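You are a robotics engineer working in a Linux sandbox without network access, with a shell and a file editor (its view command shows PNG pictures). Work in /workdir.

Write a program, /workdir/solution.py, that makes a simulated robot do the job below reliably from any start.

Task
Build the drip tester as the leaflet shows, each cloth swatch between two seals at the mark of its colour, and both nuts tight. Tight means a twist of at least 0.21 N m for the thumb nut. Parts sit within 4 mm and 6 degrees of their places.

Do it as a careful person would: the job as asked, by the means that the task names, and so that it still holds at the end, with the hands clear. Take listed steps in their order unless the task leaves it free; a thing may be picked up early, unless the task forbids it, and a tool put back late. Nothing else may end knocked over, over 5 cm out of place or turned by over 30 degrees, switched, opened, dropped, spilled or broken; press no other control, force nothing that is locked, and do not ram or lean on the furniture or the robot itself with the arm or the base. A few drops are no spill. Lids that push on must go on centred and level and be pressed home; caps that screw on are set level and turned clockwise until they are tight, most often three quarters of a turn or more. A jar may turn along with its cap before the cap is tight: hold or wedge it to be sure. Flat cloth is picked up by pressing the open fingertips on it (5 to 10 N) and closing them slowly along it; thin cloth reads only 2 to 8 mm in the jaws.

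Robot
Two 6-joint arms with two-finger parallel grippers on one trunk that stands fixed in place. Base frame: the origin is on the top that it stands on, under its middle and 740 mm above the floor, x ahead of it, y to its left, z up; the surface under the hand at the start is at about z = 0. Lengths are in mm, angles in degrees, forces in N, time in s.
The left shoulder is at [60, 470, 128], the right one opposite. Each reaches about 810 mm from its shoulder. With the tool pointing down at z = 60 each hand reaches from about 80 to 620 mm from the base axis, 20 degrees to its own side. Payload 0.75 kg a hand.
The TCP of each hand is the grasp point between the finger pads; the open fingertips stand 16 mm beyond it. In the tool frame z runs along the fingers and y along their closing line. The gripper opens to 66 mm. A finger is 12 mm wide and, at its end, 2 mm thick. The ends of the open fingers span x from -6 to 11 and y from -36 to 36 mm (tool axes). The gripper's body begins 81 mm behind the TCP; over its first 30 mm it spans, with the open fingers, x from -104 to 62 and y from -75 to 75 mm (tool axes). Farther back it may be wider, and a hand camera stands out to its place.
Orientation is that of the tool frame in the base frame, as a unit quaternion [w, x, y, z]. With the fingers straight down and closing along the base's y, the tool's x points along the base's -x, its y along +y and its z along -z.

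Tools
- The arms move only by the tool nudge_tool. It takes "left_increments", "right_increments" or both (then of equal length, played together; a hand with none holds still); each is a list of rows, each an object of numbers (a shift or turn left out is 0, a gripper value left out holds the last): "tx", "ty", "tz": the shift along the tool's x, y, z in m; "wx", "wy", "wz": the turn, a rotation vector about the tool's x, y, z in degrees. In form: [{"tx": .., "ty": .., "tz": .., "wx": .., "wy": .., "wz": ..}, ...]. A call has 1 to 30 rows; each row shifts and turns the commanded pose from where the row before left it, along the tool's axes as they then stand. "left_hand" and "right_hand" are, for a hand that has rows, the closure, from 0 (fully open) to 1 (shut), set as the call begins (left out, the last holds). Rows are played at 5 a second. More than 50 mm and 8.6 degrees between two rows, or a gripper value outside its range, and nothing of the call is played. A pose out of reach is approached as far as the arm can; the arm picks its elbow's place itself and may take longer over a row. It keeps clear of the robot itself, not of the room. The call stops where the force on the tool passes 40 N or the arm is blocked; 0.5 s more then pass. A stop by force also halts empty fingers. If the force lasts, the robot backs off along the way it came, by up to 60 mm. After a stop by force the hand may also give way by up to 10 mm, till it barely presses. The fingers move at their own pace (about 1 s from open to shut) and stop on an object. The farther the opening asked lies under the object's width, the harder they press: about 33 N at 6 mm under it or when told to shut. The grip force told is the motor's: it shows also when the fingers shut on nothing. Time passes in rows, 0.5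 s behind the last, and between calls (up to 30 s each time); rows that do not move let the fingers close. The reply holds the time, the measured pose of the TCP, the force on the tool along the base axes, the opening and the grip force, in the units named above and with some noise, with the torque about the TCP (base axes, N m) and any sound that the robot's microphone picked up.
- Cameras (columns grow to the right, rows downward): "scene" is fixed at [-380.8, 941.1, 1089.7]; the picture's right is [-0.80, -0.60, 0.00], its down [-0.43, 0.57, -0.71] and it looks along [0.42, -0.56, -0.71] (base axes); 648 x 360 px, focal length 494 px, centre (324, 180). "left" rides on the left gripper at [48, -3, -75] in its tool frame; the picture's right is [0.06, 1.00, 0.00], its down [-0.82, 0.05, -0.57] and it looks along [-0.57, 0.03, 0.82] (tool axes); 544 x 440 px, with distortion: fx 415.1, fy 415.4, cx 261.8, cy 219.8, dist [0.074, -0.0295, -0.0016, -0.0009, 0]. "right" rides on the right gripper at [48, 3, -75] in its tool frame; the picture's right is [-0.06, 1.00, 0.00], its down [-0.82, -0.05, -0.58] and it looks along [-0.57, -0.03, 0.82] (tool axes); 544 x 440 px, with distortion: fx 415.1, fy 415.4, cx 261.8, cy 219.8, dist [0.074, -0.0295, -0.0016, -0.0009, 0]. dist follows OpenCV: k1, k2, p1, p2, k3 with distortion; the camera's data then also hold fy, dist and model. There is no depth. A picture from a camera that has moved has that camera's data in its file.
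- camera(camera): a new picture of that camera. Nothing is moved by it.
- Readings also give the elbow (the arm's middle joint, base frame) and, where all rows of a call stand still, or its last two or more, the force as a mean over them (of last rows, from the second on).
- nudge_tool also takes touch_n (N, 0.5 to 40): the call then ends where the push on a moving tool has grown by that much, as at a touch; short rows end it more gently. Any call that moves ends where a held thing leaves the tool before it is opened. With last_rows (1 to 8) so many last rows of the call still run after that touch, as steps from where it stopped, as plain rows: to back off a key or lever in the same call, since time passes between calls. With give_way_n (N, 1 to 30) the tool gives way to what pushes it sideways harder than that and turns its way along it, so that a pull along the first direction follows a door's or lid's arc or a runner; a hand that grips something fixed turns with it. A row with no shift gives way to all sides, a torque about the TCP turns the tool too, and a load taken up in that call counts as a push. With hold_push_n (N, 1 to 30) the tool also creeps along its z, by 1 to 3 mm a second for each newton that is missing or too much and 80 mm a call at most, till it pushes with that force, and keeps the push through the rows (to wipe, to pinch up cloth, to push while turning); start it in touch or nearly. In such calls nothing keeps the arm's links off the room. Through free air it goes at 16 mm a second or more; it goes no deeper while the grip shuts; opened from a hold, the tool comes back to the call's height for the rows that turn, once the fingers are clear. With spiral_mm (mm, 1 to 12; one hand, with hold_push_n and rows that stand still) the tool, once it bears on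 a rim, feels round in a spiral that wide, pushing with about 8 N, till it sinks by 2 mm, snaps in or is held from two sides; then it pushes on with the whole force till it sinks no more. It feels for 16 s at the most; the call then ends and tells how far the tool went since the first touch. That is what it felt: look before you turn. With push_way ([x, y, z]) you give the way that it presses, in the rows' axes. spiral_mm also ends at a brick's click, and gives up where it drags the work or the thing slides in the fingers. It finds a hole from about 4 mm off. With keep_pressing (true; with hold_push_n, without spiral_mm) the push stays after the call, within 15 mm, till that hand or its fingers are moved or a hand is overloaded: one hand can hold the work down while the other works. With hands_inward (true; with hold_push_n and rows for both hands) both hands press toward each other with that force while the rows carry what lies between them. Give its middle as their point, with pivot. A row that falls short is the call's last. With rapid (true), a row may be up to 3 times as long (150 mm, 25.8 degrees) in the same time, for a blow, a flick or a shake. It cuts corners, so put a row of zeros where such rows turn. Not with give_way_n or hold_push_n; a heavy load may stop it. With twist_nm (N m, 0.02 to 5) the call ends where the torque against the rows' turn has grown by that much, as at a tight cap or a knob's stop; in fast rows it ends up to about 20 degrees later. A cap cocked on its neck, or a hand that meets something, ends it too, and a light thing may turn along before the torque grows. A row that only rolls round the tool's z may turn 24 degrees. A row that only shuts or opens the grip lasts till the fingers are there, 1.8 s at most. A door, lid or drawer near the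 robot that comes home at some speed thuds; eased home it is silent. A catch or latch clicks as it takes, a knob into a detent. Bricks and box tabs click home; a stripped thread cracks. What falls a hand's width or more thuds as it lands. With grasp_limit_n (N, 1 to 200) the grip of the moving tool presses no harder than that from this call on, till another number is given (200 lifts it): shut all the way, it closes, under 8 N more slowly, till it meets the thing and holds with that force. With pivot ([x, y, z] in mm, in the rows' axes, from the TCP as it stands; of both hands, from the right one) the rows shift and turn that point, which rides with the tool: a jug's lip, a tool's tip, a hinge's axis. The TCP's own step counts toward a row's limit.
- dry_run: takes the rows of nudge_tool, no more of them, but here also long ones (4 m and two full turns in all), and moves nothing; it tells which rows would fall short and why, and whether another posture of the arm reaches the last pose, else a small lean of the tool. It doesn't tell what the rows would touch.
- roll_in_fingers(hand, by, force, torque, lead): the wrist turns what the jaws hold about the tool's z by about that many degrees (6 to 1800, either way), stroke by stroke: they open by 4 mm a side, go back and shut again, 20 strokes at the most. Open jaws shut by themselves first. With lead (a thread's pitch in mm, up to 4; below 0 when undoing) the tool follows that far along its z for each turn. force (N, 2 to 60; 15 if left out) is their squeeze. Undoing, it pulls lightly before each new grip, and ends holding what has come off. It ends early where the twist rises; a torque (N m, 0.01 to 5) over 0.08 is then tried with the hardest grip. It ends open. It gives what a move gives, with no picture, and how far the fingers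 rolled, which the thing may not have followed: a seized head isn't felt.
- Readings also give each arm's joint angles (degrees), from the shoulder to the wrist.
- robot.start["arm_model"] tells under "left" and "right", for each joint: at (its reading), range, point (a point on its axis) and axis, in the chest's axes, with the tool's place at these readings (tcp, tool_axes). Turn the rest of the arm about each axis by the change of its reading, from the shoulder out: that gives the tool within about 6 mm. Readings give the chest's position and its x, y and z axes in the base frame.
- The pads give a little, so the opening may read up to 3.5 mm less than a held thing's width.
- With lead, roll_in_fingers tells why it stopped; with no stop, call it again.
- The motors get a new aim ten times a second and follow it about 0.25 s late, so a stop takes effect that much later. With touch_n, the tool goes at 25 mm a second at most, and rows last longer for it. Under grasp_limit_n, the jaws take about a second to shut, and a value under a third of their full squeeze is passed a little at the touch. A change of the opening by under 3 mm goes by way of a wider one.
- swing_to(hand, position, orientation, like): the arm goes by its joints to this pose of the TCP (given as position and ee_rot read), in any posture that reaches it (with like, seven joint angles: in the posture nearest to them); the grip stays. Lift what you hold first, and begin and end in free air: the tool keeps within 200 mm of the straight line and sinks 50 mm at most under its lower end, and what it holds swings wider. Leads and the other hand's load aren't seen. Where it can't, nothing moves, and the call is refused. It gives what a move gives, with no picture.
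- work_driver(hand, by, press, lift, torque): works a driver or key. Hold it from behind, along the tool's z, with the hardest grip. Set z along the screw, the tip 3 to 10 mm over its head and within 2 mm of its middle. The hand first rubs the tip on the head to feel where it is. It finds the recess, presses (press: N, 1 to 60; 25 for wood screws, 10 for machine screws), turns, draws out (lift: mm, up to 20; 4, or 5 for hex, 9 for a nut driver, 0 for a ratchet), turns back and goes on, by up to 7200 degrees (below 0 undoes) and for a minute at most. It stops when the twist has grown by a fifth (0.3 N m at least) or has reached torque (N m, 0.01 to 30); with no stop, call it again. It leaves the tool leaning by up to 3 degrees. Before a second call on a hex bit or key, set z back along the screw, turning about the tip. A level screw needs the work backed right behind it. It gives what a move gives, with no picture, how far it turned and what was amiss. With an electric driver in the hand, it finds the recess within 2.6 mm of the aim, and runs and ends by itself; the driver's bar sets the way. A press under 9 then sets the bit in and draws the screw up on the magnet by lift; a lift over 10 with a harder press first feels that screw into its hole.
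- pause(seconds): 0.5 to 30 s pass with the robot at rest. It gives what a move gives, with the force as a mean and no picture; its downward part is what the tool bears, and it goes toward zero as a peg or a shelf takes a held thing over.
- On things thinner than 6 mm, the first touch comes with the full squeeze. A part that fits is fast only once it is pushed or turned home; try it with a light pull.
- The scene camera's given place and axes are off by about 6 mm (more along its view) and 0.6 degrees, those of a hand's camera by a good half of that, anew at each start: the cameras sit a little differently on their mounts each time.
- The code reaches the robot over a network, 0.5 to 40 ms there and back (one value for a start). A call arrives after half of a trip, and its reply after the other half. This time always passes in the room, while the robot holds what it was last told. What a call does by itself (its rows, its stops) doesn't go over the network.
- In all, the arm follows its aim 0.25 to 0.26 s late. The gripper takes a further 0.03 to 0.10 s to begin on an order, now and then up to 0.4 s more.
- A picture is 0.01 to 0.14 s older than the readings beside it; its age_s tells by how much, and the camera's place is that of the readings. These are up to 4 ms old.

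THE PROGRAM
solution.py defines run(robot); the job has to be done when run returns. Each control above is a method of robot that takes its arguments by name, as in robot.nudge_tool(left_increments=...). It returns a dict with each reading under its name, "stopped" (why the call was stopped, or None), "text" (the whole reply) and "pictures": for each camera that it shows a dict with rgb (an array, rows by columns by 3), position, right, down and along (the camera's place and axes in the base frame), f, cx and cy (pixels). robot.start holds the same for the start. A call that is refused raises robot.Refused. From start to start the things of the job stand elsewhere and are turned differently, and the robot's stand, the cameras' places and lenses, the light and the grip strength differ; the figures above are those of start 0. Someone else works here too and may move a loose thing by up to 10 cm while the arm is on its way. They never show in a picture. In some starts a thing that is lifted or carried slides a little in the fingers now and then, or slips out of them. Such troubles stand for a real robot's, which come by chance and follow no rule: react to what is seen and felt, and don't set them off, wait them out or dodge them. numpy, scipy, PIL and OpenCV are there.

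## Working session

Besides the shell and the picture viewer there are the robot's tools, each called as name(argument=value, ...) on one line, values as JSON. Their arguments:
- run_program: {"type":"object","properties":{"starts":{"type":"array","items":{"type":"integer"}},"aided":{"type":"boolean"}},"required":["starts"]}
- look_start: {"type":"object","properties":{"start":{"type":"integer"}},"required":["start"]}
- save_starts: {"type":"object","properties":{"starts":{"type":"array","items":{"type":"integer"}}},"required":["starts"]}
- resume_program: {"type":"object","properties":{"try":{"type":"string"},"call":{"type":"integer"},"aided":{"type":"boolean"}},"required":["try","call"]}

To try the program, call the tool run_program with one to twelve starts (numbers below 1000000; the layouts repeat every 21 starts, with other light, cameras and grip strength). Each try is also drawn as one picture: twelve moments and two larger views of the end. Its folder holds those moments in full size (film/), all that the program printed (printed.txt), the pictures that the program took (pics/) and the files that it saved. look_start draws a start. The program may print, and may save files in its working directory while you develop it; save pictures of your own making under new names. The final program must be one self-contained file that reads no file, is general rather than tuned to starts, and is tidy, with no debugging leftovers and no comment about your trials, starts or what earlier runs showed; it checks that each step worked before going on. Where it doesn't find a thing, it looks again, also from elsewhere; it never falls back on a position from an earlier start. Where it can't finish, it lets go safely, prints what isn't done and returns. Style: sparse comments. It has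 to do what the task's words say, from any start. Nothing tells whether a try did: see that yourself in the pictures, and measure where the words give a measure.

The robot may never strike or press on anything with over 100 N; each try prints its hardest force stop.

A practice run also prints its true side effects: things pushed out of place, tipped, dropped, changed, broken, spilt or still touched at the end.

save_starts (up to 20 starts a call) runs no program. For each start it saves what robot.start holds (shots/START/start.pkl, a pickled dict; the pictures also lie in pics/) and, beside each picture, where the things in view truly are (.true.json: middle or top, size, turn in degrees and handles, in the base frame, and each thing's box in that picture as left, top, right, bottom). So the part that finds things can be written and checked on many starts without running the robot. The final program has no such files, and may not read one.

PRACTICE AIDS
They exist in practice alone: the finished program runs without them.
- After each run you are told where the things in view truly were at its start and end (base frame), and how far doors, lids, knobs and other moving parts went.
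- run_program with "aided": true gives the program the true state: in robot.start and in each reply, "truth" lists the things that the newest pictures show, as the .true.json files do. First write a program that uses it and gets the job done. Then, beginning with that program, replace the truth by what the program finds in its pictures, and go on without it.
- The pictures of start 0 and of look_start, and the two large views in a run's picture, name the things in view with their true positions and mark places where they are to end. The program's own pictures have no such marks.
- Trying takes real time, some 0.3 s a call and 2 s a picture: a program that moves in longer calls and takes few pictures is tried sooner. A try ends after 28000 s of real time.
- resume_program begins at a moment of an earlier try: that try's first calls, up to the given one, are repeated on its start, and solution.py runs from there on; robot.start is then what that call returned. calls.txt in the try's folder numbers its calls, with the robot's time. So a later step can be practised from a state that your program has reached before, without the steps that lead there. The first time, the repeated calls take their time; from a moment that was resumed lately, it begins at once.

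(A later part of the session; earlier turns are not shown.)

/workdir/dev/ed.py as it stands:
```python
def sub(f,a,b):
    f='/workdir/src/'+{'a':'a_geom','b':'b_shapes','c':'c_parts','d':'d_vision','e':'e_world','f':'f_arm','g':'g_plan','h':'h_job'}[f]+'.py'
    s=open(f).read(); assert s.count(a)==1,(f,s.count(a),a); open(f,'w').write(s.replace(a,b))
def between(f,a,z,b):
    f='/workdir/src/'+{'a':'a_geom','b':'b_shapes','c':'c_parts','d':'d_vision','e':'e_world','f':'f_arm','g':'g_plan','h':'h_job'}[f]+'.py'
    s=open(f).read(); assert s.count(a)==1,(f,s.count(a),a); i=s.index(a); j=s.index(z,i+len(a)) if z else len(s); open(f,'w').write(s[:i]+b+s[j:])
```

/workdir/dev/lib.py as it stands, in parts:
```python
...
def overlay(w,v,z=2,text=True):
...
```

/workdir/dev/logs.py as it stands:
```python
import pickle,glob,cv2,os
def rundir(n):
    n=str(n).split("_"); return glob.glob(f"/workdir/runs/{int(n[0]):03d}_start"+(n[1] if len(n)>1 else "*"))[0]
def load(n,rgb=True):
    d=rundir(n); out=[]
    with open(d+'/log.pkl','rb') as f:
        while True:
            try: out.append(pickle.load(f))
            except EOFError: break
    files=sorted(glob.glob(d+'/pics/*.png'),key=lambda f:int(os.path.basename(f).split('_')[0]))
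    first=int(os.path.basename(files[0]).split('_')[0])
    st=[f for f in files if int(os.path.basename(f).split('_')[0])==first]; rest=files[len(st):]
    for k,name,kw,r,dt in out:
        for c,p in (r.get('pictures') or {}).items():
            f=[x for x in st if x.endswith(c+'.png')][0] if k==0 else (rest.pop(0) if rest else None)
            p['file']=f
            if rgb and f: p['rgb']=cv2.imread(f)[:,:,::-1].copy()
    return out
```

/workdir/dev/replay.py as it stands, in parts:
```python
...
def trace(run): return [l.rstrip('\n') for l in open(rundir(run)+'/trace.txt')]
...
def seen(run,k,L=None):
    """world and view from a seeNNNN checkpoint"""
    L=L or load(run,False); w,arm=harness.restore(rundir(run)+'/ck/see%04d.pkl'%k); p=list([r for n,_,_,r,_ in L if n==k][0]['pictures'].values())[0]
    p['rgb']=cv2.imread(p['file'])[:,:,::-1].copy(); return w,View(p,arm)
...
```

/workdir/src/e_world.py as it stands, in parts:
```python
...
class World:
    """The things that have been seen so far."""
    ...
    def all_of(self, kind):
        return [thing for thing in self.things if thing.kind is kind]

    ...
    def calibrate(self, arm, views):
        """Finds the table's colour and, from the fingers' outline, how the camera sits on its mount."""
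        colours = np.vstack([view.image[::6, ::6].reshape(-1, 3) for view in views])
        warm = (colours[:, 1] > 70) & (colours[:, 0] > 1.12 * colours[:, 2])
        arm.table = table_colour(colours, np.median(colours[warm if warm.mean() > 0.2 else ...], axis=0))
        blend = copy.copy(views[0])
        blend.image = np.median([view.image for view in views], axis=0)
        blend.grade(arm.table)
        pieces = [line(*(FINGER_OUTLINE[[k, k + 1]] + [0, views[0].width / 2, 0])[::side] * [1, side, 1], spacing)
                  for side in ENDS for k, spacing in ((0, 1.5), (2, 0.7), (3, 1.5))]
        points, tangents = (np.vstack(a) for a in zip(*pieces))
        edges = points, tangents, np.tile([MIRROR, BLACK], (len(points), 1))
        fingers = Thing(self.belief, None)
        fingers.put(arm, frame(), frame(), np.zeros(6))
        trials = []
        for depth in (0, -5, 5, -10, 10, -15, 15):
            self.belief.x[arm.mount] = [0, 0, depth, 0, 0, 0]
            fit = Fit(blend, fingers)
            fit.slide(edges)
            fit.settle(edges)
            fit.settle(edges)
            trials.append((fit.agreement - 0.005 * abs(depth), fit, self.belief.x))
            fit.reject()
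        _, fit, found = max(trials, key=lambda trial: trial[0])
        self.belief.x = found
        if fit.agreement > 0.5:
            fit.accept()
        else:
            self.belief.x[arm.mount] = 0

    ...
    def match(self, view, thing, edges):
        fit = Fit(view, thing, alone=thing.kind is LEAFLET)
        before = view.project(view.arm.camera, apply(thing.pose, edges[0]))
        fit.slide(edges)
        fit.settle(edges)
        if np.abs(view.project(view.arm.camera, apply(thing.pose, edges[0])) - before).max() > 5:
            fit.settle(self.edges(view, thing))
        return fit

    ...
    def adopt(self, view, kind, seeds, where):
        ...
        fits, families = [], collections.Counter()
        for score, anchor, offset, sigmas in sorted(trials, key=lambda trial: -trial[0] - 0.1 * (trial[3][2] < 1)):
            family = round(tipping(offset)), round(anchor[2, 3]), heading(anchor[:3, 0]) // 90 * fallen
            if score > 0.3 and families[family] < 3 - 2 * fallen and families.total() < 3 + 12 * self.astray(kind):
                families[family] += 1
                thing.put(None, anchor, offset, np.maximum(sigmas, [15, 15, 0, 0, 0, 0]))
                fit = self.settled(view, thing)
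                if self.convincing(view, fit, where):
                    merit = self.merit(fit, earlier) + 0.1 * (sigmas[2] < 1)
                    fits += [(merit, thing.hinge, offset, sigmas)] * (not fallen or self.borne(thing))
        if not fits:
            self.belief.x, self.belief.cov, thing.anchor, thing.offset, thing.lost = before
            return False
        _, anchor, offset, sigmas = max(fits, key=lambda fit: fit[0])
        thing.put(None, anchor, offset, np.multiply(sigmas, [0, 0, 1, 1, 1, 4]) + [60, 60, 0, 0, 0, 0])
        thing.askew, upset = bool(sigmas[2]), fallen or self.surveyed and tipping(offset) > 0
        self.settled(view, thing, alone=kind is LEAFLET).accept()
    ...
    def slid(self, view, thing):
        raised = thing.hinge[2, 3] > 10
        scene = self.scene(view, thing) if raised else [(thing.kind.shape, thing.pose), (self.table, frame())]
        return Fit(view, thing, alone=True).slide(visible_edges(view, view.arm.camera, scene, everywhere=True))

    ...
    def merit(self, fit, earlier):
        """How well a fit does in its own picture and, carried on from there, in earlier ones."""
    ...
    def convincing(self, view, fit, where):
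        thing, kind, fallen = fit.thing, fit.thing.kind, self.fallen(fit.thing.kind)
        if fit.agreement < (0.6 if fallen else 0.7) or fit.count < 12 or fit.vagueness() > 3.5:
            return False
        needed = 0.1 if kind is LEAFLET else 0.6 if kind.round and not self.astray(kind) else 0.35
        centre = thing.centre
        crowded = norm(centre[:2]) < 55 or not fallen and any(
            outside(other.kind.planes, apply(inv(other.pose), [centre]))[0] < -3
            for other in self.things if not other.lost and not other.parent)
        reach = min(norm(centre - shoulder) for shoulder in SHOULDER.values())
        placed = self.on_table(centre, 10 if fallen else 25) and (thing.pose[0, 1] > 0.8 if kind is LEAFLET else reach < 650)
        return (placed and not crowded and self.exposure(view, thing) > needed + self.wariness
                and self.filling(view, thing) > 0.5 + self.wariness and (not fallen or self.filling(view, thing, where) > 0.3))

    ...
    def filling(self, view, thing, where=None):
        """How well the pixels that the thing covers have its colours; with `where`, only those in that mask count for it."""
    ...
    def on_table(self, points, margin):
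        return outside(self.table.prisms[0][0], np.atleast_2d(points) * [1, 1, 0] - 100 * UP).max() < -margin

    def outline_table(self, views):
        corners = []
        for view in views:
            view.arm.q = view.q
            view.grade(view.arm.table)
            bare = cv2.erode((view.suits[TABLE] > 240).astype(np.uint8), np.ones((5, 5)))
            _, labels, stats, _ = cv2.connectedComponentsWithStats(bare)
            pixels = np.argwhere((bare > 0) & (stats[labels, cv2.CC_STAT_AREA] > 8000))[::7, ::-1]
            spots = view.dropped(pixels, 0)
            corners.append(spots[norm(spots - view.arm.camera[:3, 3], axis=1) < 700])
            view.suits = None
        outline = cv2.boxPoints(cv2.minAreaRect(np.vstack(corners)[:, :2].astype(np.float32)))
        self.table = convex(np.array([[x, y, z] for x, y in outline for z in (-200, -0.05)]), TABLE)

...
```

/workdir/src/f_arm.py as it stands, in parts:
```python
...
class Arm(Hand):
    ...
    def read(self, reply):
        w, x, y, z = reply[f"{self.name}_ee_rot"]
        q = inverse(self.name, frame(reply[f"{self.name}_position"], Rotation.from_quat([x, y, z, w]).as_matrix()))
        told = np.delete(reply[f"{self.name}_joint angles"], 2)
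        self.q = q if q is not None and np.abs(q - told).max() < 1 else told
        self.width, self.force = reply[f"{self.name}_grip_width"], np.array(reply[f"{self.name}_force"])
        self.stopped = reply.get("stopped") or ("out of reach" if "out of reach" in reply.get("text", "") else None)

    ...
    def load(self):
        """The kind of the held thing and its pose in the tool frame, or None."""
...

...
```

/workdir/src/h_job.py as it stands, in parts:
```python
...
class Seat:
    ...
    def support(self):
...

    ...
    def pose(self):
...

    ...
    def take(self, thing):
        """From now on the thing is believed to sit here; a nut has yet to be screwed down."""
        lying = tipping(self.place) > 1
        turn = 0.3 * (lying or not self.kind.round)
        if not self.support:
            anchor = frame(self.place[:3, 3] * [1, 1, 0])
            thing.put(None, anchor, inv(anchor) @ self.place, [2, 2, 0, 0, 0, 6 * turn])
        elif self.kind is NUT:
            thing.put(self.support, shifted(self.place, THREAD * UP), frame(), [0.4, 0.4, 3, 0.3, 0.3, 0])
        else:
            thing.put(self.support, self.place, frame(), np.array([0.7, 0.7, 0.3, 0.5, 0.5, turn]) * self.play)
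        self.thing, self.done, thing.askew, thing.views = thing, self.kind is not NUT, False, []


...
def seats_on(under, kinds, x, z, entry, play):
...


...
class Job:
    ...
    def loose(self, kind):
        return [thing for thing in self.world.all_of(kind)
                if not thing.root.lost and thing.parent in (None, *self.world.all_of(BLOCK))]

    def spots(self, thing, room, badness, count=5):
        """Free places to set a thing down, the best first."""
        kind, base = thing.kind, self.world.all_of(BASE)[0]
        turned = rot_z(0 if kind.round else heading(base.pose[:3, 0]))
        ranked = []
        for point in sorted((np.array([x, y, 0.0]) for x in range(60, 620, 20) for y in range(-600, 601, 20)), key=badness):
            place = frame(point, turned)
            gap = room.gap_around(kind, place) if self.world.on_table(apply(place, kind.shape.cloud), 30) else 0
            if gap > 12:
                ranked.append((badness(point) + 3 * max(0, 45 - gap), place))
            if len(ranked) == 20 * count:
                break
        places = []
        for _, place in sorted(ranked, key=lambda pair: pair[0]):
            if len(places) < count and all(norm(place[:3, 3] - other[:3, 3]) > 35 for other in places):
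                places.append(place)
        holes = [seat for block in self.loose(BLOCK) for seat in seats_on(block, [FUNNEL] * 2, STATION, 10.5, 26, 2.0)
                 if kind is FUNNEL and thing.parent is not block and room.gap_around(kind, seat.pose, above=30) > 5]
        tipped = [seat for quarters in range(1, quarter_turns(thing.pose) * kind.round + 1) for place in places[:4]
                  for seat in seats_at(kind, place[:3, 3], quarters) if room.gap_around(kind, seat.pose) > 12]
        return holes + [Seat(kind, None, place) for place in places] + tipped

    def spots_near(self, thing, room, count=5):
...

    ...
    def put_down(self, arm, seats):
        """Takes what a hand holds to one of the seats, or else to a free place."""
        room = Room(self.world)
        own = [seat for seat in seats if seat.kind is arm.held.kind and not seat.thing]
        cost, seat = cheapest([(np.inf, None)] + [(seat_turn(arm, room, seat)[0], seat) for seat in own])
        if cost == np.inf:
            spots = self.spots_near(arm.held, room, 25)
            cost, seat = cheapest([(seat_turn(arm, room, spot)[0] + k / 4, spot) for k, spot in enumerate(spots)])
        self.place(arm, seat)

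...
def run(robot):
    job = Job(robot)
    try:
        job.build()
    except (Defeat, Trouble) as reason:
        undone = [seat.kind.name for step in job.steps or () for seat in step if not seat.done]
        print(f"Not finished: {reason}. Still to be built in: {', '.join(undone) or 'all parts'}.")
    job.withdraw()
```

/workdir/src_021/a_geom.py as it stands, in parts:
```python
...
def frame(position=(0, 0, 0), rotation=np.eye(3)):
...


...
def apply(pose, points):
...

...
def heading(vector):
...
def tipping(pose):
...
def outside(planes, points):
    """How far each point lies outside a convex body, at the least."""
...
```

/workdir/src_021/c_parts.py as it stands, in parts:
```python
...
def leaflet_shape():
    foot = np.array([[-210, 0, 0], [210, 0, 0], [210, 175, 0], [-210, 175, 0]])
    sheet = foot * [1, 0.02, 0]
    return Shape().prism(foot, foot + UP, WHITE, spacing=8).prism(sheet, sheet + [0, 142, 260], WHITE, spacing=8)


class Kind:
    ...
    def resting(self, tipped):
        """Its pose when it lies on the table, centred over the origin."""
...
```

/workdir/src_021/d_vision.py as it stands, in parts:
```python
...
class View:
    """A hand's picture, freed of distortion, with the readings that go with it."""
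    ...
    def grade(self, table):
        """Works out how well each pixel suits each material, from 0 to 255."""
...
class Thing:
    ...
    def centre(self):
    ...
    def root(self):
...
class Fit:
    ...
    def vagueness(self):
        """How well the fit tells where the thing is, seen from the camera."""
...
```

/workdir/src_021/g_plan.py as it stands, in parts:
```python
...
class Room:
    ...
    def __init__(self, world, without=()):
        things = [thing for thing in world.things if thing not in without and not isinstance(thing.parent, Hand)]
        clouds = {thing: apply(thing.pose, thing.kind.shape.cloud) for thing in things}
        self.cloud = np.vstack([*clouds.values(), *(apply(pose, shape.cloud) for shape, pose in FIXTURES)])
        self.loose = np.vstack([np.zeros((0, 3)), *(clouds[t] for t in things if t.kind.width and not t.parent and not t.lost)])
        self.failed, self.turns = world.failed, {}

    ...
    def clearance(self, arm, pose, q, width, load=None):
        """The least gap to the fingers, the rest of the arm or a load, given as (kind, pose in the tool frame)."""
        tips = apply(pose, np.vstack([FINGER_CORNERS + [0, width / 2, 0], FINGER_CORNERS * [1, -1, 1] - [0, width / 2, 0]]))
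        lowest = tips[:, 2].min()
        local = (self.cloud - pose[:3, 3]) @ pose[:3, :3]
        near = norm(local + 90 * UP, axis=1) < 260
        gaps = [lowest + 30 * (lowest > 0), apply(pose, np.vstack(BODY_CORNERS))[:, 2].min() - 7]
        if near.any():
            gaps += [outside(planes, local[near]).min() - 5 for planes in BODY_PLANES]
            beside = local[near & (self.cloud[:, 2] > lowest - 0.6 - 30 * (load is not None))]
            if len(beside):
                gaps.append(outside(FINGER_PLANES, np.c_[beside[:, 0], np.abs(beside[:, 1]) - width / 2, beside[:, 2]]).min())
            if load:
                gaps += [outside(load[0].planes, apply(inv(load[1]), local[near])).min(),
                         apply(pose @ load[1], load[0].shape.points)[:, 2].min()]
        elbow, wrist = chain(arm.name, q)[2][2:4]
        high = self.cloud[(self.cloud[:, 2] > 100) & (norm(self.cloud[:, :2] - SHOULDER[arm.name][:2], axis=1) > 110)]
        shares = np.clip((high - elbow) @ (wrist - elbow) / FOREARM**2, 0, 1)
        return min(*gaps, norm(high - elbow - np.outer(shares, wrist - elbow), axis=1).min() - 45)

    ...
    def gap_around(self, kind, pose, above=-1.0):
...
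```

```bash
cd /workdir/dev; python - <<'E'
from ed import *
sub('e',"- before).max() > 5:","- before).max(initial=0) > 5:")
sub('c',"foot = np.array([[-210, 0, 0], [210, 0, 0], [210, 175, 0], [-210, 175, 0]])","foot = np.array([[-210, 0, 0], [210, 0, 0], [210, 197, 0], [-210, 197, 0]])")
sub('e','''        placed = self.on_table(centre, 10 if fallen else 25) and (thing.pose[0, 1] > 0.8 if kind is LEAFLET else reach < 650)
''','''        sensible = thing.pose[0, 1] > 0.8 if kind is LEAFLET else reach < 650 and not self.behind_leaflet(centre)
        placed = sensible and self.on_table(centre, 10 if fallen else 25)
''')
sub('e','''    def outline_table(self, views):''','''    def behind_leaflet(self, point):
        places = [apply(inv(leaflet.pose), point) for leaflet in self.all_of(LEAFLET) if not leaflet.lost]
        return any(abs(x) < LEAFLET.high[0] + 12 and y > 15 for x, y, _ in places)

    def outline_table(self, views):''')
sub('g',"        self.failed, self.turns = world.failed, {}","        self.wall, self.failed, self.turns = world.wall, world.failed, {}")
between('g',"        lowest = tips[:, 2].min()\n","        elbow, wrist = chain",'''        body = apply(pose, np.vstack(BODY_CORNERS))
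        carried = apply(pose @ load[1], load[0].shape.points) if load else np.zeros((0, 3))
        lowest = tips[:, 2].min()
        local = (self.cloud - pose[:3, 3]) @ pose[:3, :3]
        near = norm(local + 90 * UP, axis=1) < 260
        gaps = [lowest + 30 * (lowest > 0), body[:, 2].min() - 7, carried[:, 2].min(initial=np.inf),
                -outside(self.wall, np.vstack([tips, body, carried])).max() - 10]
        if near.any():
            gaps += [outside(planes, local[near]).min() - 5 for planes in BODY_PLANES]
            beside = local[near & (self.cloud[:, 2] > lowest - 0.6 - 30 * (load is not None))]
            if len(beside):
                gaps.append(outside(FINGER_PLANES, np.c_[beside[:, 0], np.abs(beside[:, 1]) - width / 2, beside[:, 2]]).min())
            if load:
                gaps.append(outside(load[0].planes, apply(inv(load[1]), local[near])).min())
''')
between('h','''        lying = tipping(self.place) > 1
''','''        elif self.kind is NUT:''','''        tipped = tipping(self.place)
        turn = 0.3 * (tipped > 1 or not self.kind.round)
        if not self.support:
            rest = min((0, *self.kind.rests), key=lambda rest: abs(rest - tipped))
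            thing.put(None, self.place @ inv(self.kind.resting(tipped)), self.kind.resting(rest),
                      [2, 2, 0, 0, 0, 6 * turn] + ASKEW * (abs(rest - tipped) > 5))
        elif self.support.kind is BLOCK:
            thing.put(None, self.pose, frame(), [2, 2, 1, 3, 3, 0])
''')
sub('h','''        return [thing for thing in self.world.all_of(kind)
                if not thing.root.lost and thing.parent in (None, *self.world.all_of(BLOCK))]
''','''        return [thing for thing in self.world.all_of(kind) if not thing.lost and not thing.parent]
''')
sub('h','''        holes = [seat for block in self.loose(BLOCK) for seat in seats_on(block, [FUNNEL] * 2, STATION, 10.5, 26, 2.0)
                 if kind is FUNNEL and thing.parent is not block and room.gap_around(kind, seat.pose, above=30) > 5]
''','''        holes = [seat for block in self.loose(BLOCK) for seat in seats_on(block, [FUNNEL] * 2, STATION, 10.5, 26, 2.0)]
        wanted = kind is FUNNEL and (thing.parent or all(norm((seat.pose - thing.pose)[:3, 3]) > 8 for seat in holes))
        holes = [seat for seat in holes if wanted and room.gap_around(kind, seat.pose, above=30) > 5]
''')
sub('h','''            spots = self.spots_near(arm.held, room, 25)
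''','''            spots = [spot for spot in self.spots_near(arm.held, room, 25) if seats or not spot.support]
''')
sub('h',"    except (Defeat, Trouble) as reason:","    except (Defeat, Trouble, ValueError, RuntimeError) as reason:")
E
cat d3.py; cat lib.py | head -60; cat p1.py; cat v2.py
```

```text
# replay a run of see checkpoints, carrying the fallen things' state on: d3.py run call... [run call...]
from replay import *
ims=[]; run=None
def state(t): return (t.kind.name,t.pose[:3,3].round().tolist(),'c',t.centre.round().tolist(),'tip %.0f'%tipping(t.pose),'lost' if t.lost else '%.2f'%(t.agreement or -1),len(t.views))
for a in sys.argv[1:]:
    if '_' in a: run=a; L=load(run,False); w=None; continue
    k=int(a); t0=time.time()
    if w is None:
        w,v=seen(run,k,L); lost=[t for t in w.things if t.lost]; arms={v.arm.name:v.arm}
    else:
        p=list([r for n,_,_,r,_ in L if n==k][0]['pictures'].items())[0]; rr=[r for n,_,_,r,_ in L if n<k and 'left_position' in r][-1]
        if p[0] not in arms: continue
        arm=arms[p[0]]; arm.read(rr); p[1]['rgb']=cv2.imread(p[1]['file'])[:,:,::-1].copy(); v=View(p[1],arm)
    conv=World.convincing; mer=World.merit
    def m2(s,fit,earlier):
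        r=mer(s,fit,earlier); t=fit.thing
        if os.environ.get('V'): print('     ',t.kind.name,t.centre.round(),'tip %.0f ag %.2f n %d ev %.0f merit %.2f'%(tipping(t.pose),fit.agreement,fit.count,fit.evidence(),r),len(earlier),s.borne(t))
        return r
    World.merit=m2; w.see(v); World.merit=mer
    print(run,a,'%.1fs'%(time.time()-t0),*[state(t) for t in lost])
    v.grade(v.arm.table); ims.append(cv2.resize(overlay(w,v),None,fx=.5,fy=.5,interpolation=cv2.INTER_AREA)); cv2.putText(ims[-1],run+' '+a,(2,16),0,.55,(0,0,255),1)
ims+=[0*ims[0]]*(-len(ims)%3 if len(ims)>3 else 0)
cv2.imwrite('/workdir/tmp/m.png',np.vstack([np.hstack(ims[i:i+3]) for i in range(0,len(ims),3)]))
import os,sys,glob,time,pickle; sys.path[:0]=['/workdir/dev','/workdir']
for f in sorted(glob.glob(os.environ.get('SRC','/workdir/src')+'/*.py')): exec(compile(open(f).read(),f,'exec'))
from logs import *
from mont import mont
np.set_printoptions(precision=2,suppress=True,linewidth=170)
def rpose(r,h):
    q=r[h+'_ee_rot']; return frame(r[h+'_position'],Rotation.from_quat([q[1],q[2],q[3],q[0]]).as_matrix())
NAME={'drip tester base':'base','white lower plate':'white plate','teal upper plate':'teal plate','tube yoke':'yoke','drip cup':'cup','spacer sleeve':'sleeve','rubber seal':'seal','blue swatch hoop':'blue hoop','orange swatch hoop':'orange hoop','water tube':'tube','funnel':'funnel'}
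def overlay(w,v,z=2,text=True):
    im=cv2.resize((255*(np.clip(v.image,0,255)[:,:,::-1]/255.)**.8).astype(np.uint8),None,fx=z,fy=z,interpolation=cv2.INTER_CUBIC); C=v.arm.camera; lab=[]
    for t in w.things:
        e=w.edges(v,t)
        if not len(e[0]): continue
        uv,n=v.trace(C,apply(t.pose,e[0]),e[1]@t.pose[:3,:3].T)
        for u,nn,s in zip(uv,n,e[2]):
            tt=np.array([-nn[1],nn[0]]); p=[tuple(((u+k*tt+.5)*z*16-8).astype(int).tolist()) for k in (-1,1)]; cv2.line(im,*p,(255,0,255) if t.lost else (0,0,255) if DISTINCT[tuple(s)] else (0,200,0),1,cv2.LINE_AA,4)
        lab.append((uv.mean(0),t.kind.name[:6]+(' %.2f'%t.agreement if t.agreement is not None else '')))
    im=cv2.rotate(im,cv2.ROTATE_180)
    if text:
        for u,s in lab: cv2.putText(im,s,tuple(((v.size-u)*z+[8,-14*z]).astype(int).tolist()),0,.3*z,(255,60,0),z//2+1 if z>2 else 1,cv2.LINE_AA)
    return im
def compare(w,truth):
    out=[]
    for t in w.things:
        c=apply(t.pose,t.kind.height/2*UP); d=[np.array(a['centre'][:2])-c[:2] for a in truth if NAME.get(a['name'])==t.kind.name]; d=min(d,key=norm) if d else None
        out.append('%s%s %s'%(t.kind.name,'?'*t.lost,('err %.1f %.1f'%tuple(d)) if d is not None and norm(d)<40 else 'at %.0f %.0f'%tuple(c[:2]))+(' tilt %.0f'%angle_between(t.pose[:3,2],UP) if t.pose[2,2]<.9999 else ''))
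    return '; '.join(out)
Shape.gloss=None; Thing.views=[]; World.seats=[]; Arm.span=0; Job.slipped=None; Job.baffled=True; Thing.credit=0  # for old checkpoints
# offline plan check on survey logs
from v2 import *
class FR: pass
def mk(run):
    L=load(run); r=FR(); r.start=L[0][3]; job=Job(r); w=job.world; H={a.name:a for a in job.arms}; views=[]
    for k,n,kw,rr,dt in L:
        if n=='nudge_tool': [a.read(rr) for a in job.arms]
        if len(views)==16 and n=='nudge_tool': break
        if n=='camera': views.append(View(rr['pictures'][kw['camera']],H[kw['camera']]))
    qs=[a.q for a in job.arms]
    for h in SIDE: w.calibrate(H[h],[v for v in views if v.arm is H[h]])
    w.survey(views)
    for a,q in zip(job.arms,qs): a.q=q; a.robot=None
    job.robot=None
    return job
Arm.allowed=lambda s,p: True
def one(run):
    import harness; cv2.setNumThreads(1); f='/workdir/tmp/job_%s.pkl'%run
    if not os.path.exists(f): harness.P(open(f,'wb')).dump(mk(run))
    job=harness.restore(f); job.world.failed=[]; job.shunted=collections.Counter(); job.steps=leaflet_steps(job.loose(BASE)[0]); out=[]; t0=time.time()
    for step in job.steps:
        while seats:=[s for s in step if not s.done]:
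            try: t,tr,seat=job.next_move(seats)
            except Exception as e: out.append('FAIL %s %r'%(seats[0].kind.name,e)); break
            out.append('%s%s:%s%.0f/%.0f'%('' if seat.support and seat.support.kind is not BLOCK else '>>' if seat.support else '>',t.kind.name[:4],tr.arm.name[0],angle_between(tr.relative[:3,2],-UP),tr.cost))
            t.put(seat.support,seat.place,frame(),np.zeros(6)); seat.thing=t; seat.done=True
            if len(out)>40: break
        if 'FAIL' in out[-1]: break
    return '%s %.0fs '%(run,time.time()-t0)+' '.join(out)
if __name__=='__main__':
    with mp.Pool(2) as p:
        for s in p.imap(one,sys.argv[1:]): print(s,flush=True)
# survey evaluation over many logs: python v2.py 8_0 8_1 ...
from lib import *
import json,multiprocessing as mp,os
def truth_of(start):
    out=[]
    for f in glob.glob(f'/workdir/shots/{start%21}/pics/*.true.json'):
        d=json.load(open(f)); out+= d if isinstance(d,list) else d.get('things',d.get('truth'))
    return out
def views_of(run):
    L=load(run); w=World(); H={h:Hand(w.belief,h) for h in SIDE}; views=[]; last=L[0][3]; truth=[]
    for k,n,kw,r,dt in L:
        truth+=r.get('truth',[])
        if n=='nudge_tool': last=r
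        if n=='camera' and kw['camera']!='scene':
            h=kw['camera']; H[h].q=inverse(h,rpose(last,h)); H[h].width=last[h+'_grip_width']
            v=View(r['pictures'][h],H[h]); v.k=k; views.append(v)
    views=views[:16]
    ok=[w.calibrate(H[h],[v for v in views if v.arm is H[h]][:8]) for h in SIDE]
    return w,H,views,truth,ok
def one(run):
    cv2.setNumThreads(1)
    w,H,views,truth,ok=views_of(run); t=time.time()
    see=World.see; seen=set()
    def s2(s,*a): see(s,*a); seen.update(s.things)
    World.see=s2; w.survey(views); World.see=see; truth+=truth_of(int(run.split('_')[1])); tb=w.table.cloud
    out=[];errs=[]
    for th in w.things:
        c=apply(th.pose,th.kind.height/2*UP); d=[np.array(a['centre'][:2])-c[:2] for a in truth if NAME.get(a['name'])==th.kind.name]; d=min(d,key=norm) if d else None
        if d is not None and norm(d)<15 and not th.lost: errs.append(norm(d))
        elif th.kind not in (NUT,BLOCK,LEAFLET,FUNNEL,TUBE) or th.lost or len(w.all_of(th.kind))>th.kind.count: out.append('%s%s@%.0f,%.0f'%(th.kind.name,'?'*th.lost,*c[:2])+('/%.0f'%heading(th.pose[:,0]) if not th.kind.round else ''))
        if th.pose[2,2]<.99: out.append('%s tilt %.0f'%(th.kind.name,angle_between(th.pose[:3,2],UP)))
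    out+=['[pruned %s@%.0f,%.0f %.2f]'%(t.kind.name,*t.pose[:2,3],t.credit) for t in seen if t not in w.things]+['(weak %s %.2f)'%(t.kind.name,t.credit) for t in w.things if t.credit<.3]
    out+=['L%.0f,%.0f,%.0f %.1f'%(*t.pose[:2,3],heading(t.pose[:,0]),t.credit) for t in w.all_of(LEAFLET)]
    return '%s %s %.0fs err %.1f/%.1f miss %s | %s'%(run,'' if all(ok) else ok,time.time()-t,np.mean(errs),max(errs),[k.name for k in w.missing()],' '.join(out))
if __name__=='__main__':
    with mp.Pool(2) as p:
        for s in p.imap(one,sys.argv[1:]): print(s,flush=True)
```

```bash
cd /workdir/dev; export OMP_NUM_THREADS=1 OPENBLAS_NUM_THREADS=1; V=1 python d3.py 21_81 108 111 113 2>&1 | cut -c1-200 | head -60; ls ../tmp/job_*.pkl | wc -l; ls ../tmp/job_*.pkl | tr '\n' ' '
```

```text
      sleeve [231. -37.  24.] tip 90 ag 0.70 n 20 ev 4 merit 0.72 0 True
      sleeve [231. -36.  24.] tip 90 ag 0.70 n 20 ev 2 merit 0.71 0 True
      sleeve [228. -41.  31.] tip 76 ag 0.70 n 20 ev 3 merit 0.71 0 True
      sleeve [233. -48.  31.] tip 71 ag 0.60 n 20 ev 6 merit 0.63 0 True
      sleeve [219. -35.  22.] tip 92 ag 0.90 n 20 ev 12 merit 0.96 0 True
21_81 108 1.5s ('sleeve', [197.0, -45.0, 22.0], 'c', [219.0, -35.0, 21.0], 'tip 92', '0.85', 1)
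      sleeve [214. -40.  30.] tip 71 ag 0.85 n 20 ev 10 merit 0.80 1 True
      sleeve [214. -42.  30.] tip 67 ag 0.75 n 20 ev -13 merit 0.74 1 True
      sleeve [217. -35.  23.] tip 101 ag 0.85 n 20 ev 12 merit 0.83 1 True
      sleeve [219. -33.  23.] tip 85 ag 0.93 n 15 ev 9 merit 0.87 1 True
21_81 111 1.5s ('sleeve', [243.0, -27.0, 20.0], 'c', [219.0, -33.0, 23.0], 'tip 84', '0.89', 2)
      sleeve [216. -38.  32.] tip 73 ag 0.90 n 20 ev 14 merit 0.85 2 True
      sleeve [219. -33.  23.] tip 81 ag 0.85 n 13 ev 10 merit 0.82 2 True
      sleeve [226. -58.  21.] tip 89 ag 0.63 n 27 ev 10 merit 0.54 2 True
21_81 113 1.4s ('sleeve', [238.0, -29.0, 24.0], 'c', [216.0, -38.0, 32.0], 'tip 72', '0.90', 3)
10
../tmp/job_17_12.pkl ../tmp/job_17_14.pkl ../tmp/job_18_43.pkl ../tmp/job_18_51.pkl ../tmp/job_8_0.pkl ../tmp/job_8_10.pkl ../tmp/job_8_11.pkl ../tmp/job_8_4.pkl ../tmp/job_8_6.pkl ../tmp/job_8_7.pkl 
```

View /workdir/tmp/m.png

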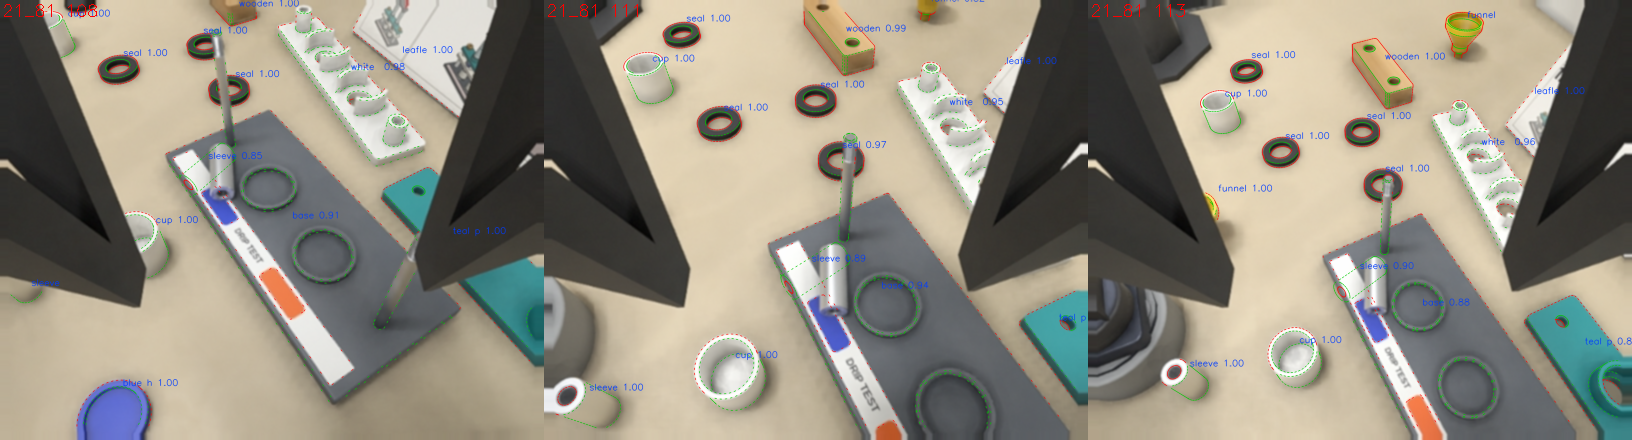

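```bash
cd /workdir; ls dev; cat dev/replay.py; grep -l FOUND runs/02[01]_*/trace.txt | wc -l
```

```text
__pycache__
b1.py
boot.py
build.py
cfg.json
crop.py
d1.py
d2.py
d3.py
d4.py
e2.py
e3.py
ed.py
ex.py
f1.py
f2.py
harness.py
k1.py
k2.py
k3.py
k4.py
kin.py
lib.py
logs.py
ov.py
ovs.py
p1.py
p2.py
p3.py
p4.py
pm.py
pm_extra.py
r1.py
rec.py
replay.py
s1.py
show.py
t1.py
t10.py
t11.py
t12.py
t13.py
t2.py
t3.py
t4.py
t5.py
t6.py
t7.py
t8.py
t9.py
tx.py
v1.py
v10.py
v11.py
v2.py
v3.py
v4.py
v5.py
v6.py
v7.py
v8.py
v9.py
w1.py
wrapper.py
x1.py
x2.py
x3.py
x4.py
x5.py
x6.py
z.py
from lib import *
import harness,re
def trace(run): return [l.rstrip('\n') for l in open(rundir(run)+'/trace.txt')]
def views(run,calls,L=None):
    """yields (job, view, call) for picture calls after the checkpoint that precedes calls[0]; caller must call see"""
    L=L or load(run,False); d=rundir(run); ck=max(f for f in glob.glob(d+'/ck/0*.pkl')+glob.glob(d+'/ck/1*.pkl') if int(f[-8:-4])<calls[0]); k0=int(ck[-8:-4]); job=harness.restore(ck); H={a.name:a for a in job.arms}
    for k,n,kw,r,dt in L:
        if k<=k0: continue
        if k>calls[-1]: break
        if 'left_position' in r:
            for a in job.arms: a.read(r)
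        if n=='camera':
            p=r['pictures'][kw['camera']]; p['rgb']=cv2.imread(p['file'])[:,:,::-1].copy(); yield job,View(p,H[kw['camera']]),k
def seen(run,k,L=None):
    """world and view from a seeNNNN checkpoint"""
    L=L or load(run,False); w,arm=harness.restore(rundir(run)+'/ck/see%04d.pkl'%k); p=list([r for n,_,_,r,_ in L if n==k][0]['pictures'].values())[0]
    p['rgb']=cv2.imread(p['file'])[:,:,::-1].copy(); return w,View(p,arm)
def picks(run,name):
    T=trace(run); out=[]
    for i,l in enumerate(T):
        m=re.match(r' *(\d+) MOVE t=\S+ real=\S+ '+name+r' \[(.*?)\]',l)
        if m:
            ks=[]
            for l2 in T[i+1:]:
                if 'jaws' in l2 or 'TROUBLE' in l2: break
                if ' look ' in l2: ks.append(int(l2.split()[0]))
            if ks: out.append((np.array(m[2].split(),float),ks))
    return out
24
```

```bash
cd /workdir/dev; cat > d5.py <<'E'
# regression over all drops: replays the looks from the first FOUND on; prints final pose. python d5.py out.pkl runs...
from replay import *
import multiprocessing as mp
def cases(run):
    T=trace(run); out=[]
    for i,l in enumerate(T):
        m=re.match(r' *(\d+) DROP (.*?) \d+ \d+ \[',l)
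        if not m: continue
        ks=[]
        for l2 in T[i+1:]:
            if ' MOVE ' in l2 or ' DROP ' in l2: break
            if 'FOUND '+m[2] in l2 and len(ks)<3: ks.append(int(l2.split()[0]))
        ks=sorted(set(ks))
        if ks and os.path.exists(rundir(run)+'/ck/see%04d.pkl'%ks[0]): out.append((run,m[2],ks))
    return out
def one(c):
    cv2.setNumThreads(1); run,name,ks=c; L=load(run,False); w=None; t0=time.time()
    for k in ks:
        if w is None:
            w,v=seen(run,k,L); lost=[t for t in w.things if t.lost and t.kind.name==name]; arms={v.arm.name:v.arm}
        else:
            p=list([r for n,_,_,r,_ in L if n==k][0]['pictures'].items())[0]; rr=[r for n,_,_,r,_ in L if n<k and 'left_position' in r][-1]
            if p[0] not in arms: continue
            arm=arms[p[0]]; arm.read(rr); p[1]['rgb']=cv2.imread(p[1]['file'])[:,:,::-1].copy(); v=View(p[1],arm)
        w.see(v)
    t=lost[0] if lost else None
    return (run,name,tuple(ks)),(t and (t.centre,t.pose[:3,2],t.lost,time.time()-t0))
if __name__=='__main__':
    runs=[os.path.basename(d)[1:].replace('_start','_') for d in sorted(glob.glob('/workdir/runs/02[01]_start*'))]
    cs=[c for r in runs for c in cases(r) if len(sys.argv)<3 or c[1] in sys.argv[2:]]
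    with mp.Pool(2) as p: R=dict(p.map(one,cs,1))
    pickle.dump(R,open(sys.argv[1],'wb')); print(len(R),'cases',np.mean([r[3] for r in R.values() if r]))
E
cat > d6.py <<'E'
import pickle,sys,numpy as np
A,B=(pickle.load(open(f,'rb')) for f in sys.argv[1:3])
for k in B:
    a,b=A.get(k),B[k]
    if not a or not b: continue
    ang=np.degrees(np.arccos(np.clip(a[1]@b[1],-1,1)))
    if k[1] in('sleeve','tube','seal'): ang=min(ang,180-ang)
    if np.linalg.norm(a[0]-b[0])>3 or ang>8 or a[2]!=b[2]: print(k,a[0].round(),a[1].round(2),a[2],'->',b[0].round(),b[1].round(2),b[2])
E
export OMP_NUM_THREADS=1 OPENBLAS_NUM_THREADS=1; time python d5.py ../tmp/old.pkl
```

```text
64 cases 3.1891707964241505
real	1m43.222s
user	3m19.465s
sys	0m4.500s
```

```bash
cd /workdir/dev; cp -r ../src ../src_tmp; python - <<'E'
from ed import *
sub('e','''        trials = []
        for anchor, offset, sigmas in seeds:
            thing.put(None, anchor, offset, np.multiply(sigmas, [1, 1, 0, 0, 0, 0]))
            trials.append((self.slid(view, thing), thing.hinge, offset, sigmas))
''','''
        def cover():
            return 0.6 * self.filling(view, thing, where) if fallen else 0

        trials = []
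        for anchor, offset, sigmas in seeds:
            thing.put(None, anchor, offset, np.multiply(sigmas, [1, 1, 0, 0, 0, 0]))
            trials.append((self.slid(view, thing) + cover(), thing.hinge, offset, sigmas))
''')
sub('e',"merit = self.merit(fit, earlier) + 0.1 * (sigmas[2] < 1)","merit = cover() + self.merit(fit, earlier) + 0.1 * (sigmas[2] < 1)")
E
export OMP_NUM_THREADS=1 OPENBLAS_NUM_THREADS=1; V=1 python d3.py 21_81 108 111 113 2>&1 | cut -c1-200 | head -60;  python d5.py ../tmp/new.pkl; python d6.py ../tmp/old.pkl ../tmp/new.pkl
```

```text
      sleeve [233. -48.  31.] tip 71 ag 0.60 n 20 ev 6 merit 0.63 0 True
      sleeve [231. -36.  24.] tip 90 ag 0.70 n 20 ev 2 merit 0.71 0 True
      sleeve [228. -41.  31.] tip 76 ag 0.70 n 20 ev 3 merit 0.71 0 True
      sleeve [231. -37.  24.] tip 90 ag 0.70 n 20 ev 4 merit 0.72 0 True
      sleeve [219. -35.  22.] tip 92 ag 0.90 n 20 ev 12 merit 0.96 0 True
21_81 108 1.8s ('sleeve', [197.0, -45.0, 22.0], 'c', [219.0, -35.0, 21.0], 'tip 92', '0.85', 1)
      sleeve [217. -35.  23.] tip 101 ag 0.85 n 20 ev 12 merit 0.83 1 True
      sleeve [219. -33.  23.] tip 85 ag 0.93 n 15 ev 9 merit 0.87 1 True
      sleeve [214. -40.  30.] tip 71 ag 0.85 n 20 ev 10 merit 0.80 1 True
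      sleeve [214. -42.  30.] tip 67 ag 0.75 n 20 ev -13 merit 0.74 1 True
21_81 111 1.8s ('sleeve', [243.0, -27.0, 20.0], 'c', [219.0, -33.0, 23.0], 'tip 84', '0.89', 2)
      sleeve [221. -34.  30.] tip 80 ag 0.75 n 20 ev -2 merit 0.71 2 True
      sleeve [216. -38.  32.] tip 73 ag 0.90 n 20 ev 14 merit 0.85 2 True
      sleeve [219. -33.  23.] tip 81 ag 0.85 n 13 ev 10 merit 0.82 2 True
      sleeve [226. -58.  21.] tip 89 ag 0.63 n 27 ev 10 merit 0.54 2 True
      sleeve [226. -58.  20.] tip 93 ag 0.64 n 25 ev 8 merit 0.57 2 True
21_81 113 1.9s ('sleeve', [238.0, -29.0, 24.0], 'c', [216.0, -38.0, 32.0], 'tip 72', '0.90', 3)
64 cases 3.9440039470791817
('20_66', 'seal', (172, 174, 176)) [304.  85.  18.] [ 0.03 -0.02  1.  ] False -> [308.  79.   4.] [0. 0. 1.] False
('21_81', 'sleeve', (84, 86, 88)) [236. -12.  37.] [ 0. -0.  1.] False -> [241. -13.  38.] [-0.2   0.06  0.98] False
```

View /workdir/tmp/m.png

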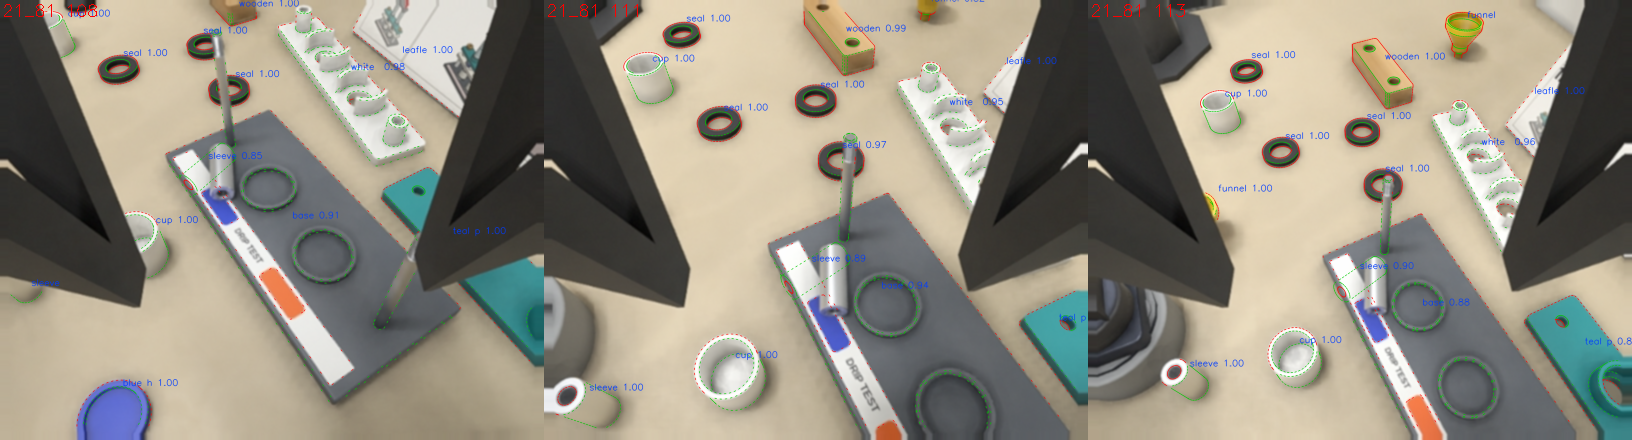

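```bash
cd /workdir/dev; cat > d7.py <<'E'
from replay import *
run=sys.argv[1]; k=int(sys.argv[2]); w,v=seen(run,k)
sl=World.slid; cv_=World.convincing; WH=[None]
ad=World.adopt
def ad2(s,view,kind,seeds,where): WH[0]=where; print('adopt',kind.name,len(seeds),seeds and seeds[0][0][:3,3].round()); return ad(s,view,kind,seeds,where)
World.adopt=ad2
def sl2(s,view,t):
    c0=t.centre; f0=s.filling(view,t,WH[0]); r=sl(s,view,t); f=s.filling(view,t,WH[0])
    if f0>.45 or f>.45: print('  seed',c0.round(),'tip %.0f yaw %.0f'%(tipping(t.pose),heading(t.pose[:3,2])),'fill0 %.2f'%f0,'-> ',t.centre.round(),'slid %.2f fill %.2f'%(r,f))
    return r
World.slid=sl2
def cv2_(s,view,fit,where):
    r=cv_(s,view,fit,where); t=fit.thing
    print('  fit',t.centre.round(),'tip %.0f yaw %.0f'%(tipping(t.pose),heading(t.pose[:3,2])),'ag %.2f n %d met %d/%d vague %.1f'%(fit.agreement,fit.count,fit.met,fit.tried,fit.vagueness()),'fill %.2f %.2f'%(s.filling(view,t),s.filling(view,t,where)),r)
    return r
World.convincing=cv2_
w.see(v)
v.grade(v.arm.table); im=overlay(w,v); m=cv2.rotate(cv2.resize((WH[0]&(v.suits[STEEL]>128)).astype(np.uint8)*255,None,fx=2,fy=2),cv2.ROTATE_180)
cv2.imwrite('/workdir/tmp/m.png',cv2.resize(np.hstack([im,cv2.cvtColor(m,cv2.COLOR_GRAY2BGR)]),None,fx=.6,fy=.6,interpolation=cv2.INTER_AREA))
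E
export OMP_NUM_THREADS=1 OPENBLAS_NUM_THREADS=1; python d7.py 21_81 108 | cut -c1-160 | head -80
```

```text
adopt sleeve 1 [253. -11.  13.]
  fit [246. -10.  38.] tip 0 yaw 65 ag 0.05 n 21 met 28/71 vague 2.3 fill 0.31 0.00 False
adopt sleeve 1 [ 265. -223.   13.]
adopt sleeve 98 [221. -61.   0.]
  seed [233. -25.  10.] tip 90 yaw 40 fill0 0.50 ->  [216. -11.  10.] slid 0.48 fill 0.00
  seed [233. -25.  10.] tip 90 yaw 60 fill0 0.55 ->  [209. -15.  10.] slid 0.50 fill 0.00
  seed [233. -25.  10.] tip 90 yaw 80 fill0 0.54 ->  [201. -21.  10.] slid 0.57 fill 0.00
  seed [233. -25.  10.] tip 90 yaw -140 fill0 0.50 ->  [216. -11.  10.] slid 0.49 fill 0.00
  seed [233. -25.  10.] tip 90 yaw -120 fill0 0.54 ->  [209. -15.  10.] slid 0.51 fill 0.00
  seed [233. -25.  10.] tip 90 yaw -100 fill0 0.54 ->  [201. -21.  10.] slid 0.56 fill 0.00
  seed [230. -33.  18.] tip 70 yaw -140 fill0 0.45 ->  [212. -10.  18.] slid 0.56 fill 0.00
  seed [230. -33.  18.] tip 70 yaw -120 fill0 0.48 ->  [204. -16.  18.] slid 0.53 fill 0.00
  seed [230. -33.  18.] tip 70 yaw -100 fill0 0.49 ->  [198. -21.  18.] slid 0.58 fill 0.00
  fit [233. -48.  31.] tip 71 yaw -96 ag 0.60 n 20 met 46/79 vague 3.1 fill 0.96 0.49 True
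  fit [231. -36.  24.] tip 90 yaw -79 ag 0.70 n 20 met 41/77 vague 3.1 fill 0.97 0.33 True
  fit [228. -41.  31.] tip 76 yaw -83 ag 0.70 n 20 met 43/80 vague 3.1 fill 0.98 0.38 True
  fit [231. -37.  24.] tip 90 yaw 101 ag 0.70 n 20 met 44/79 vague 3.3 fill 0.98 0.34 True
  fit [225. -47.  32.] tip 67 yaw 97 ag 0.56 n 9 met 26/54 vague 3.8 fill 0.92 0.36 False
  fit [219. -35.  22.] tip 92 yaw 23 ag 0.90 n 20 met 50/75 vague 3.2 fill 0.99 0.30 True
  fit [219. -35.  22.] tip 88 yaw -156 ag 0.85 n 20 met 50/75 vague 2.6 fill 0.99 0.30 False
  fit [214. -43.  31.] tip 66 yaw -177 ag 0.85 n 20 met 40/79 vague 2.7 fill 0.97 0.25 False
  fit [220. -49.  40.] tip 33 yaw -122 ag 0.41 n 22 met 37/78 vague 3.3 fill 0.96 0.23 False
  fit [216. -54.  40.] tip 16 yaw -133 ag 0.56 n 25 met 36/84 vague 3.1 fill 0.99 0.07 False
  fit [223. -53.  40.] tip 16 yaw 170 ag 0.20 n 20 met 30/74 vague 3.1 fill 1.00 0.05 False
  fit [227. -53.  40.] tip 37 yaw -180 ag 0.35 n 20 met 34/83 vague 3.0 fill 0.99 0.00 False
  fit [232. -60.  40.] tip 36 yaw -66 ag 0.00 n 20 met 30/80 vague 3.1 fill 0.96 0.00 False
  fit [228. -54.  39.] tip 29 yaw 115 ag 0.14 n 14 met 25/70 vague 3.0 fill 1.00 0.00 False
  fit [229. -67.  40.] tip 17 yaw -51 ag 0.37 n 27 met 36/82 vague 3.1 fill 0.94 0.02 False
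```

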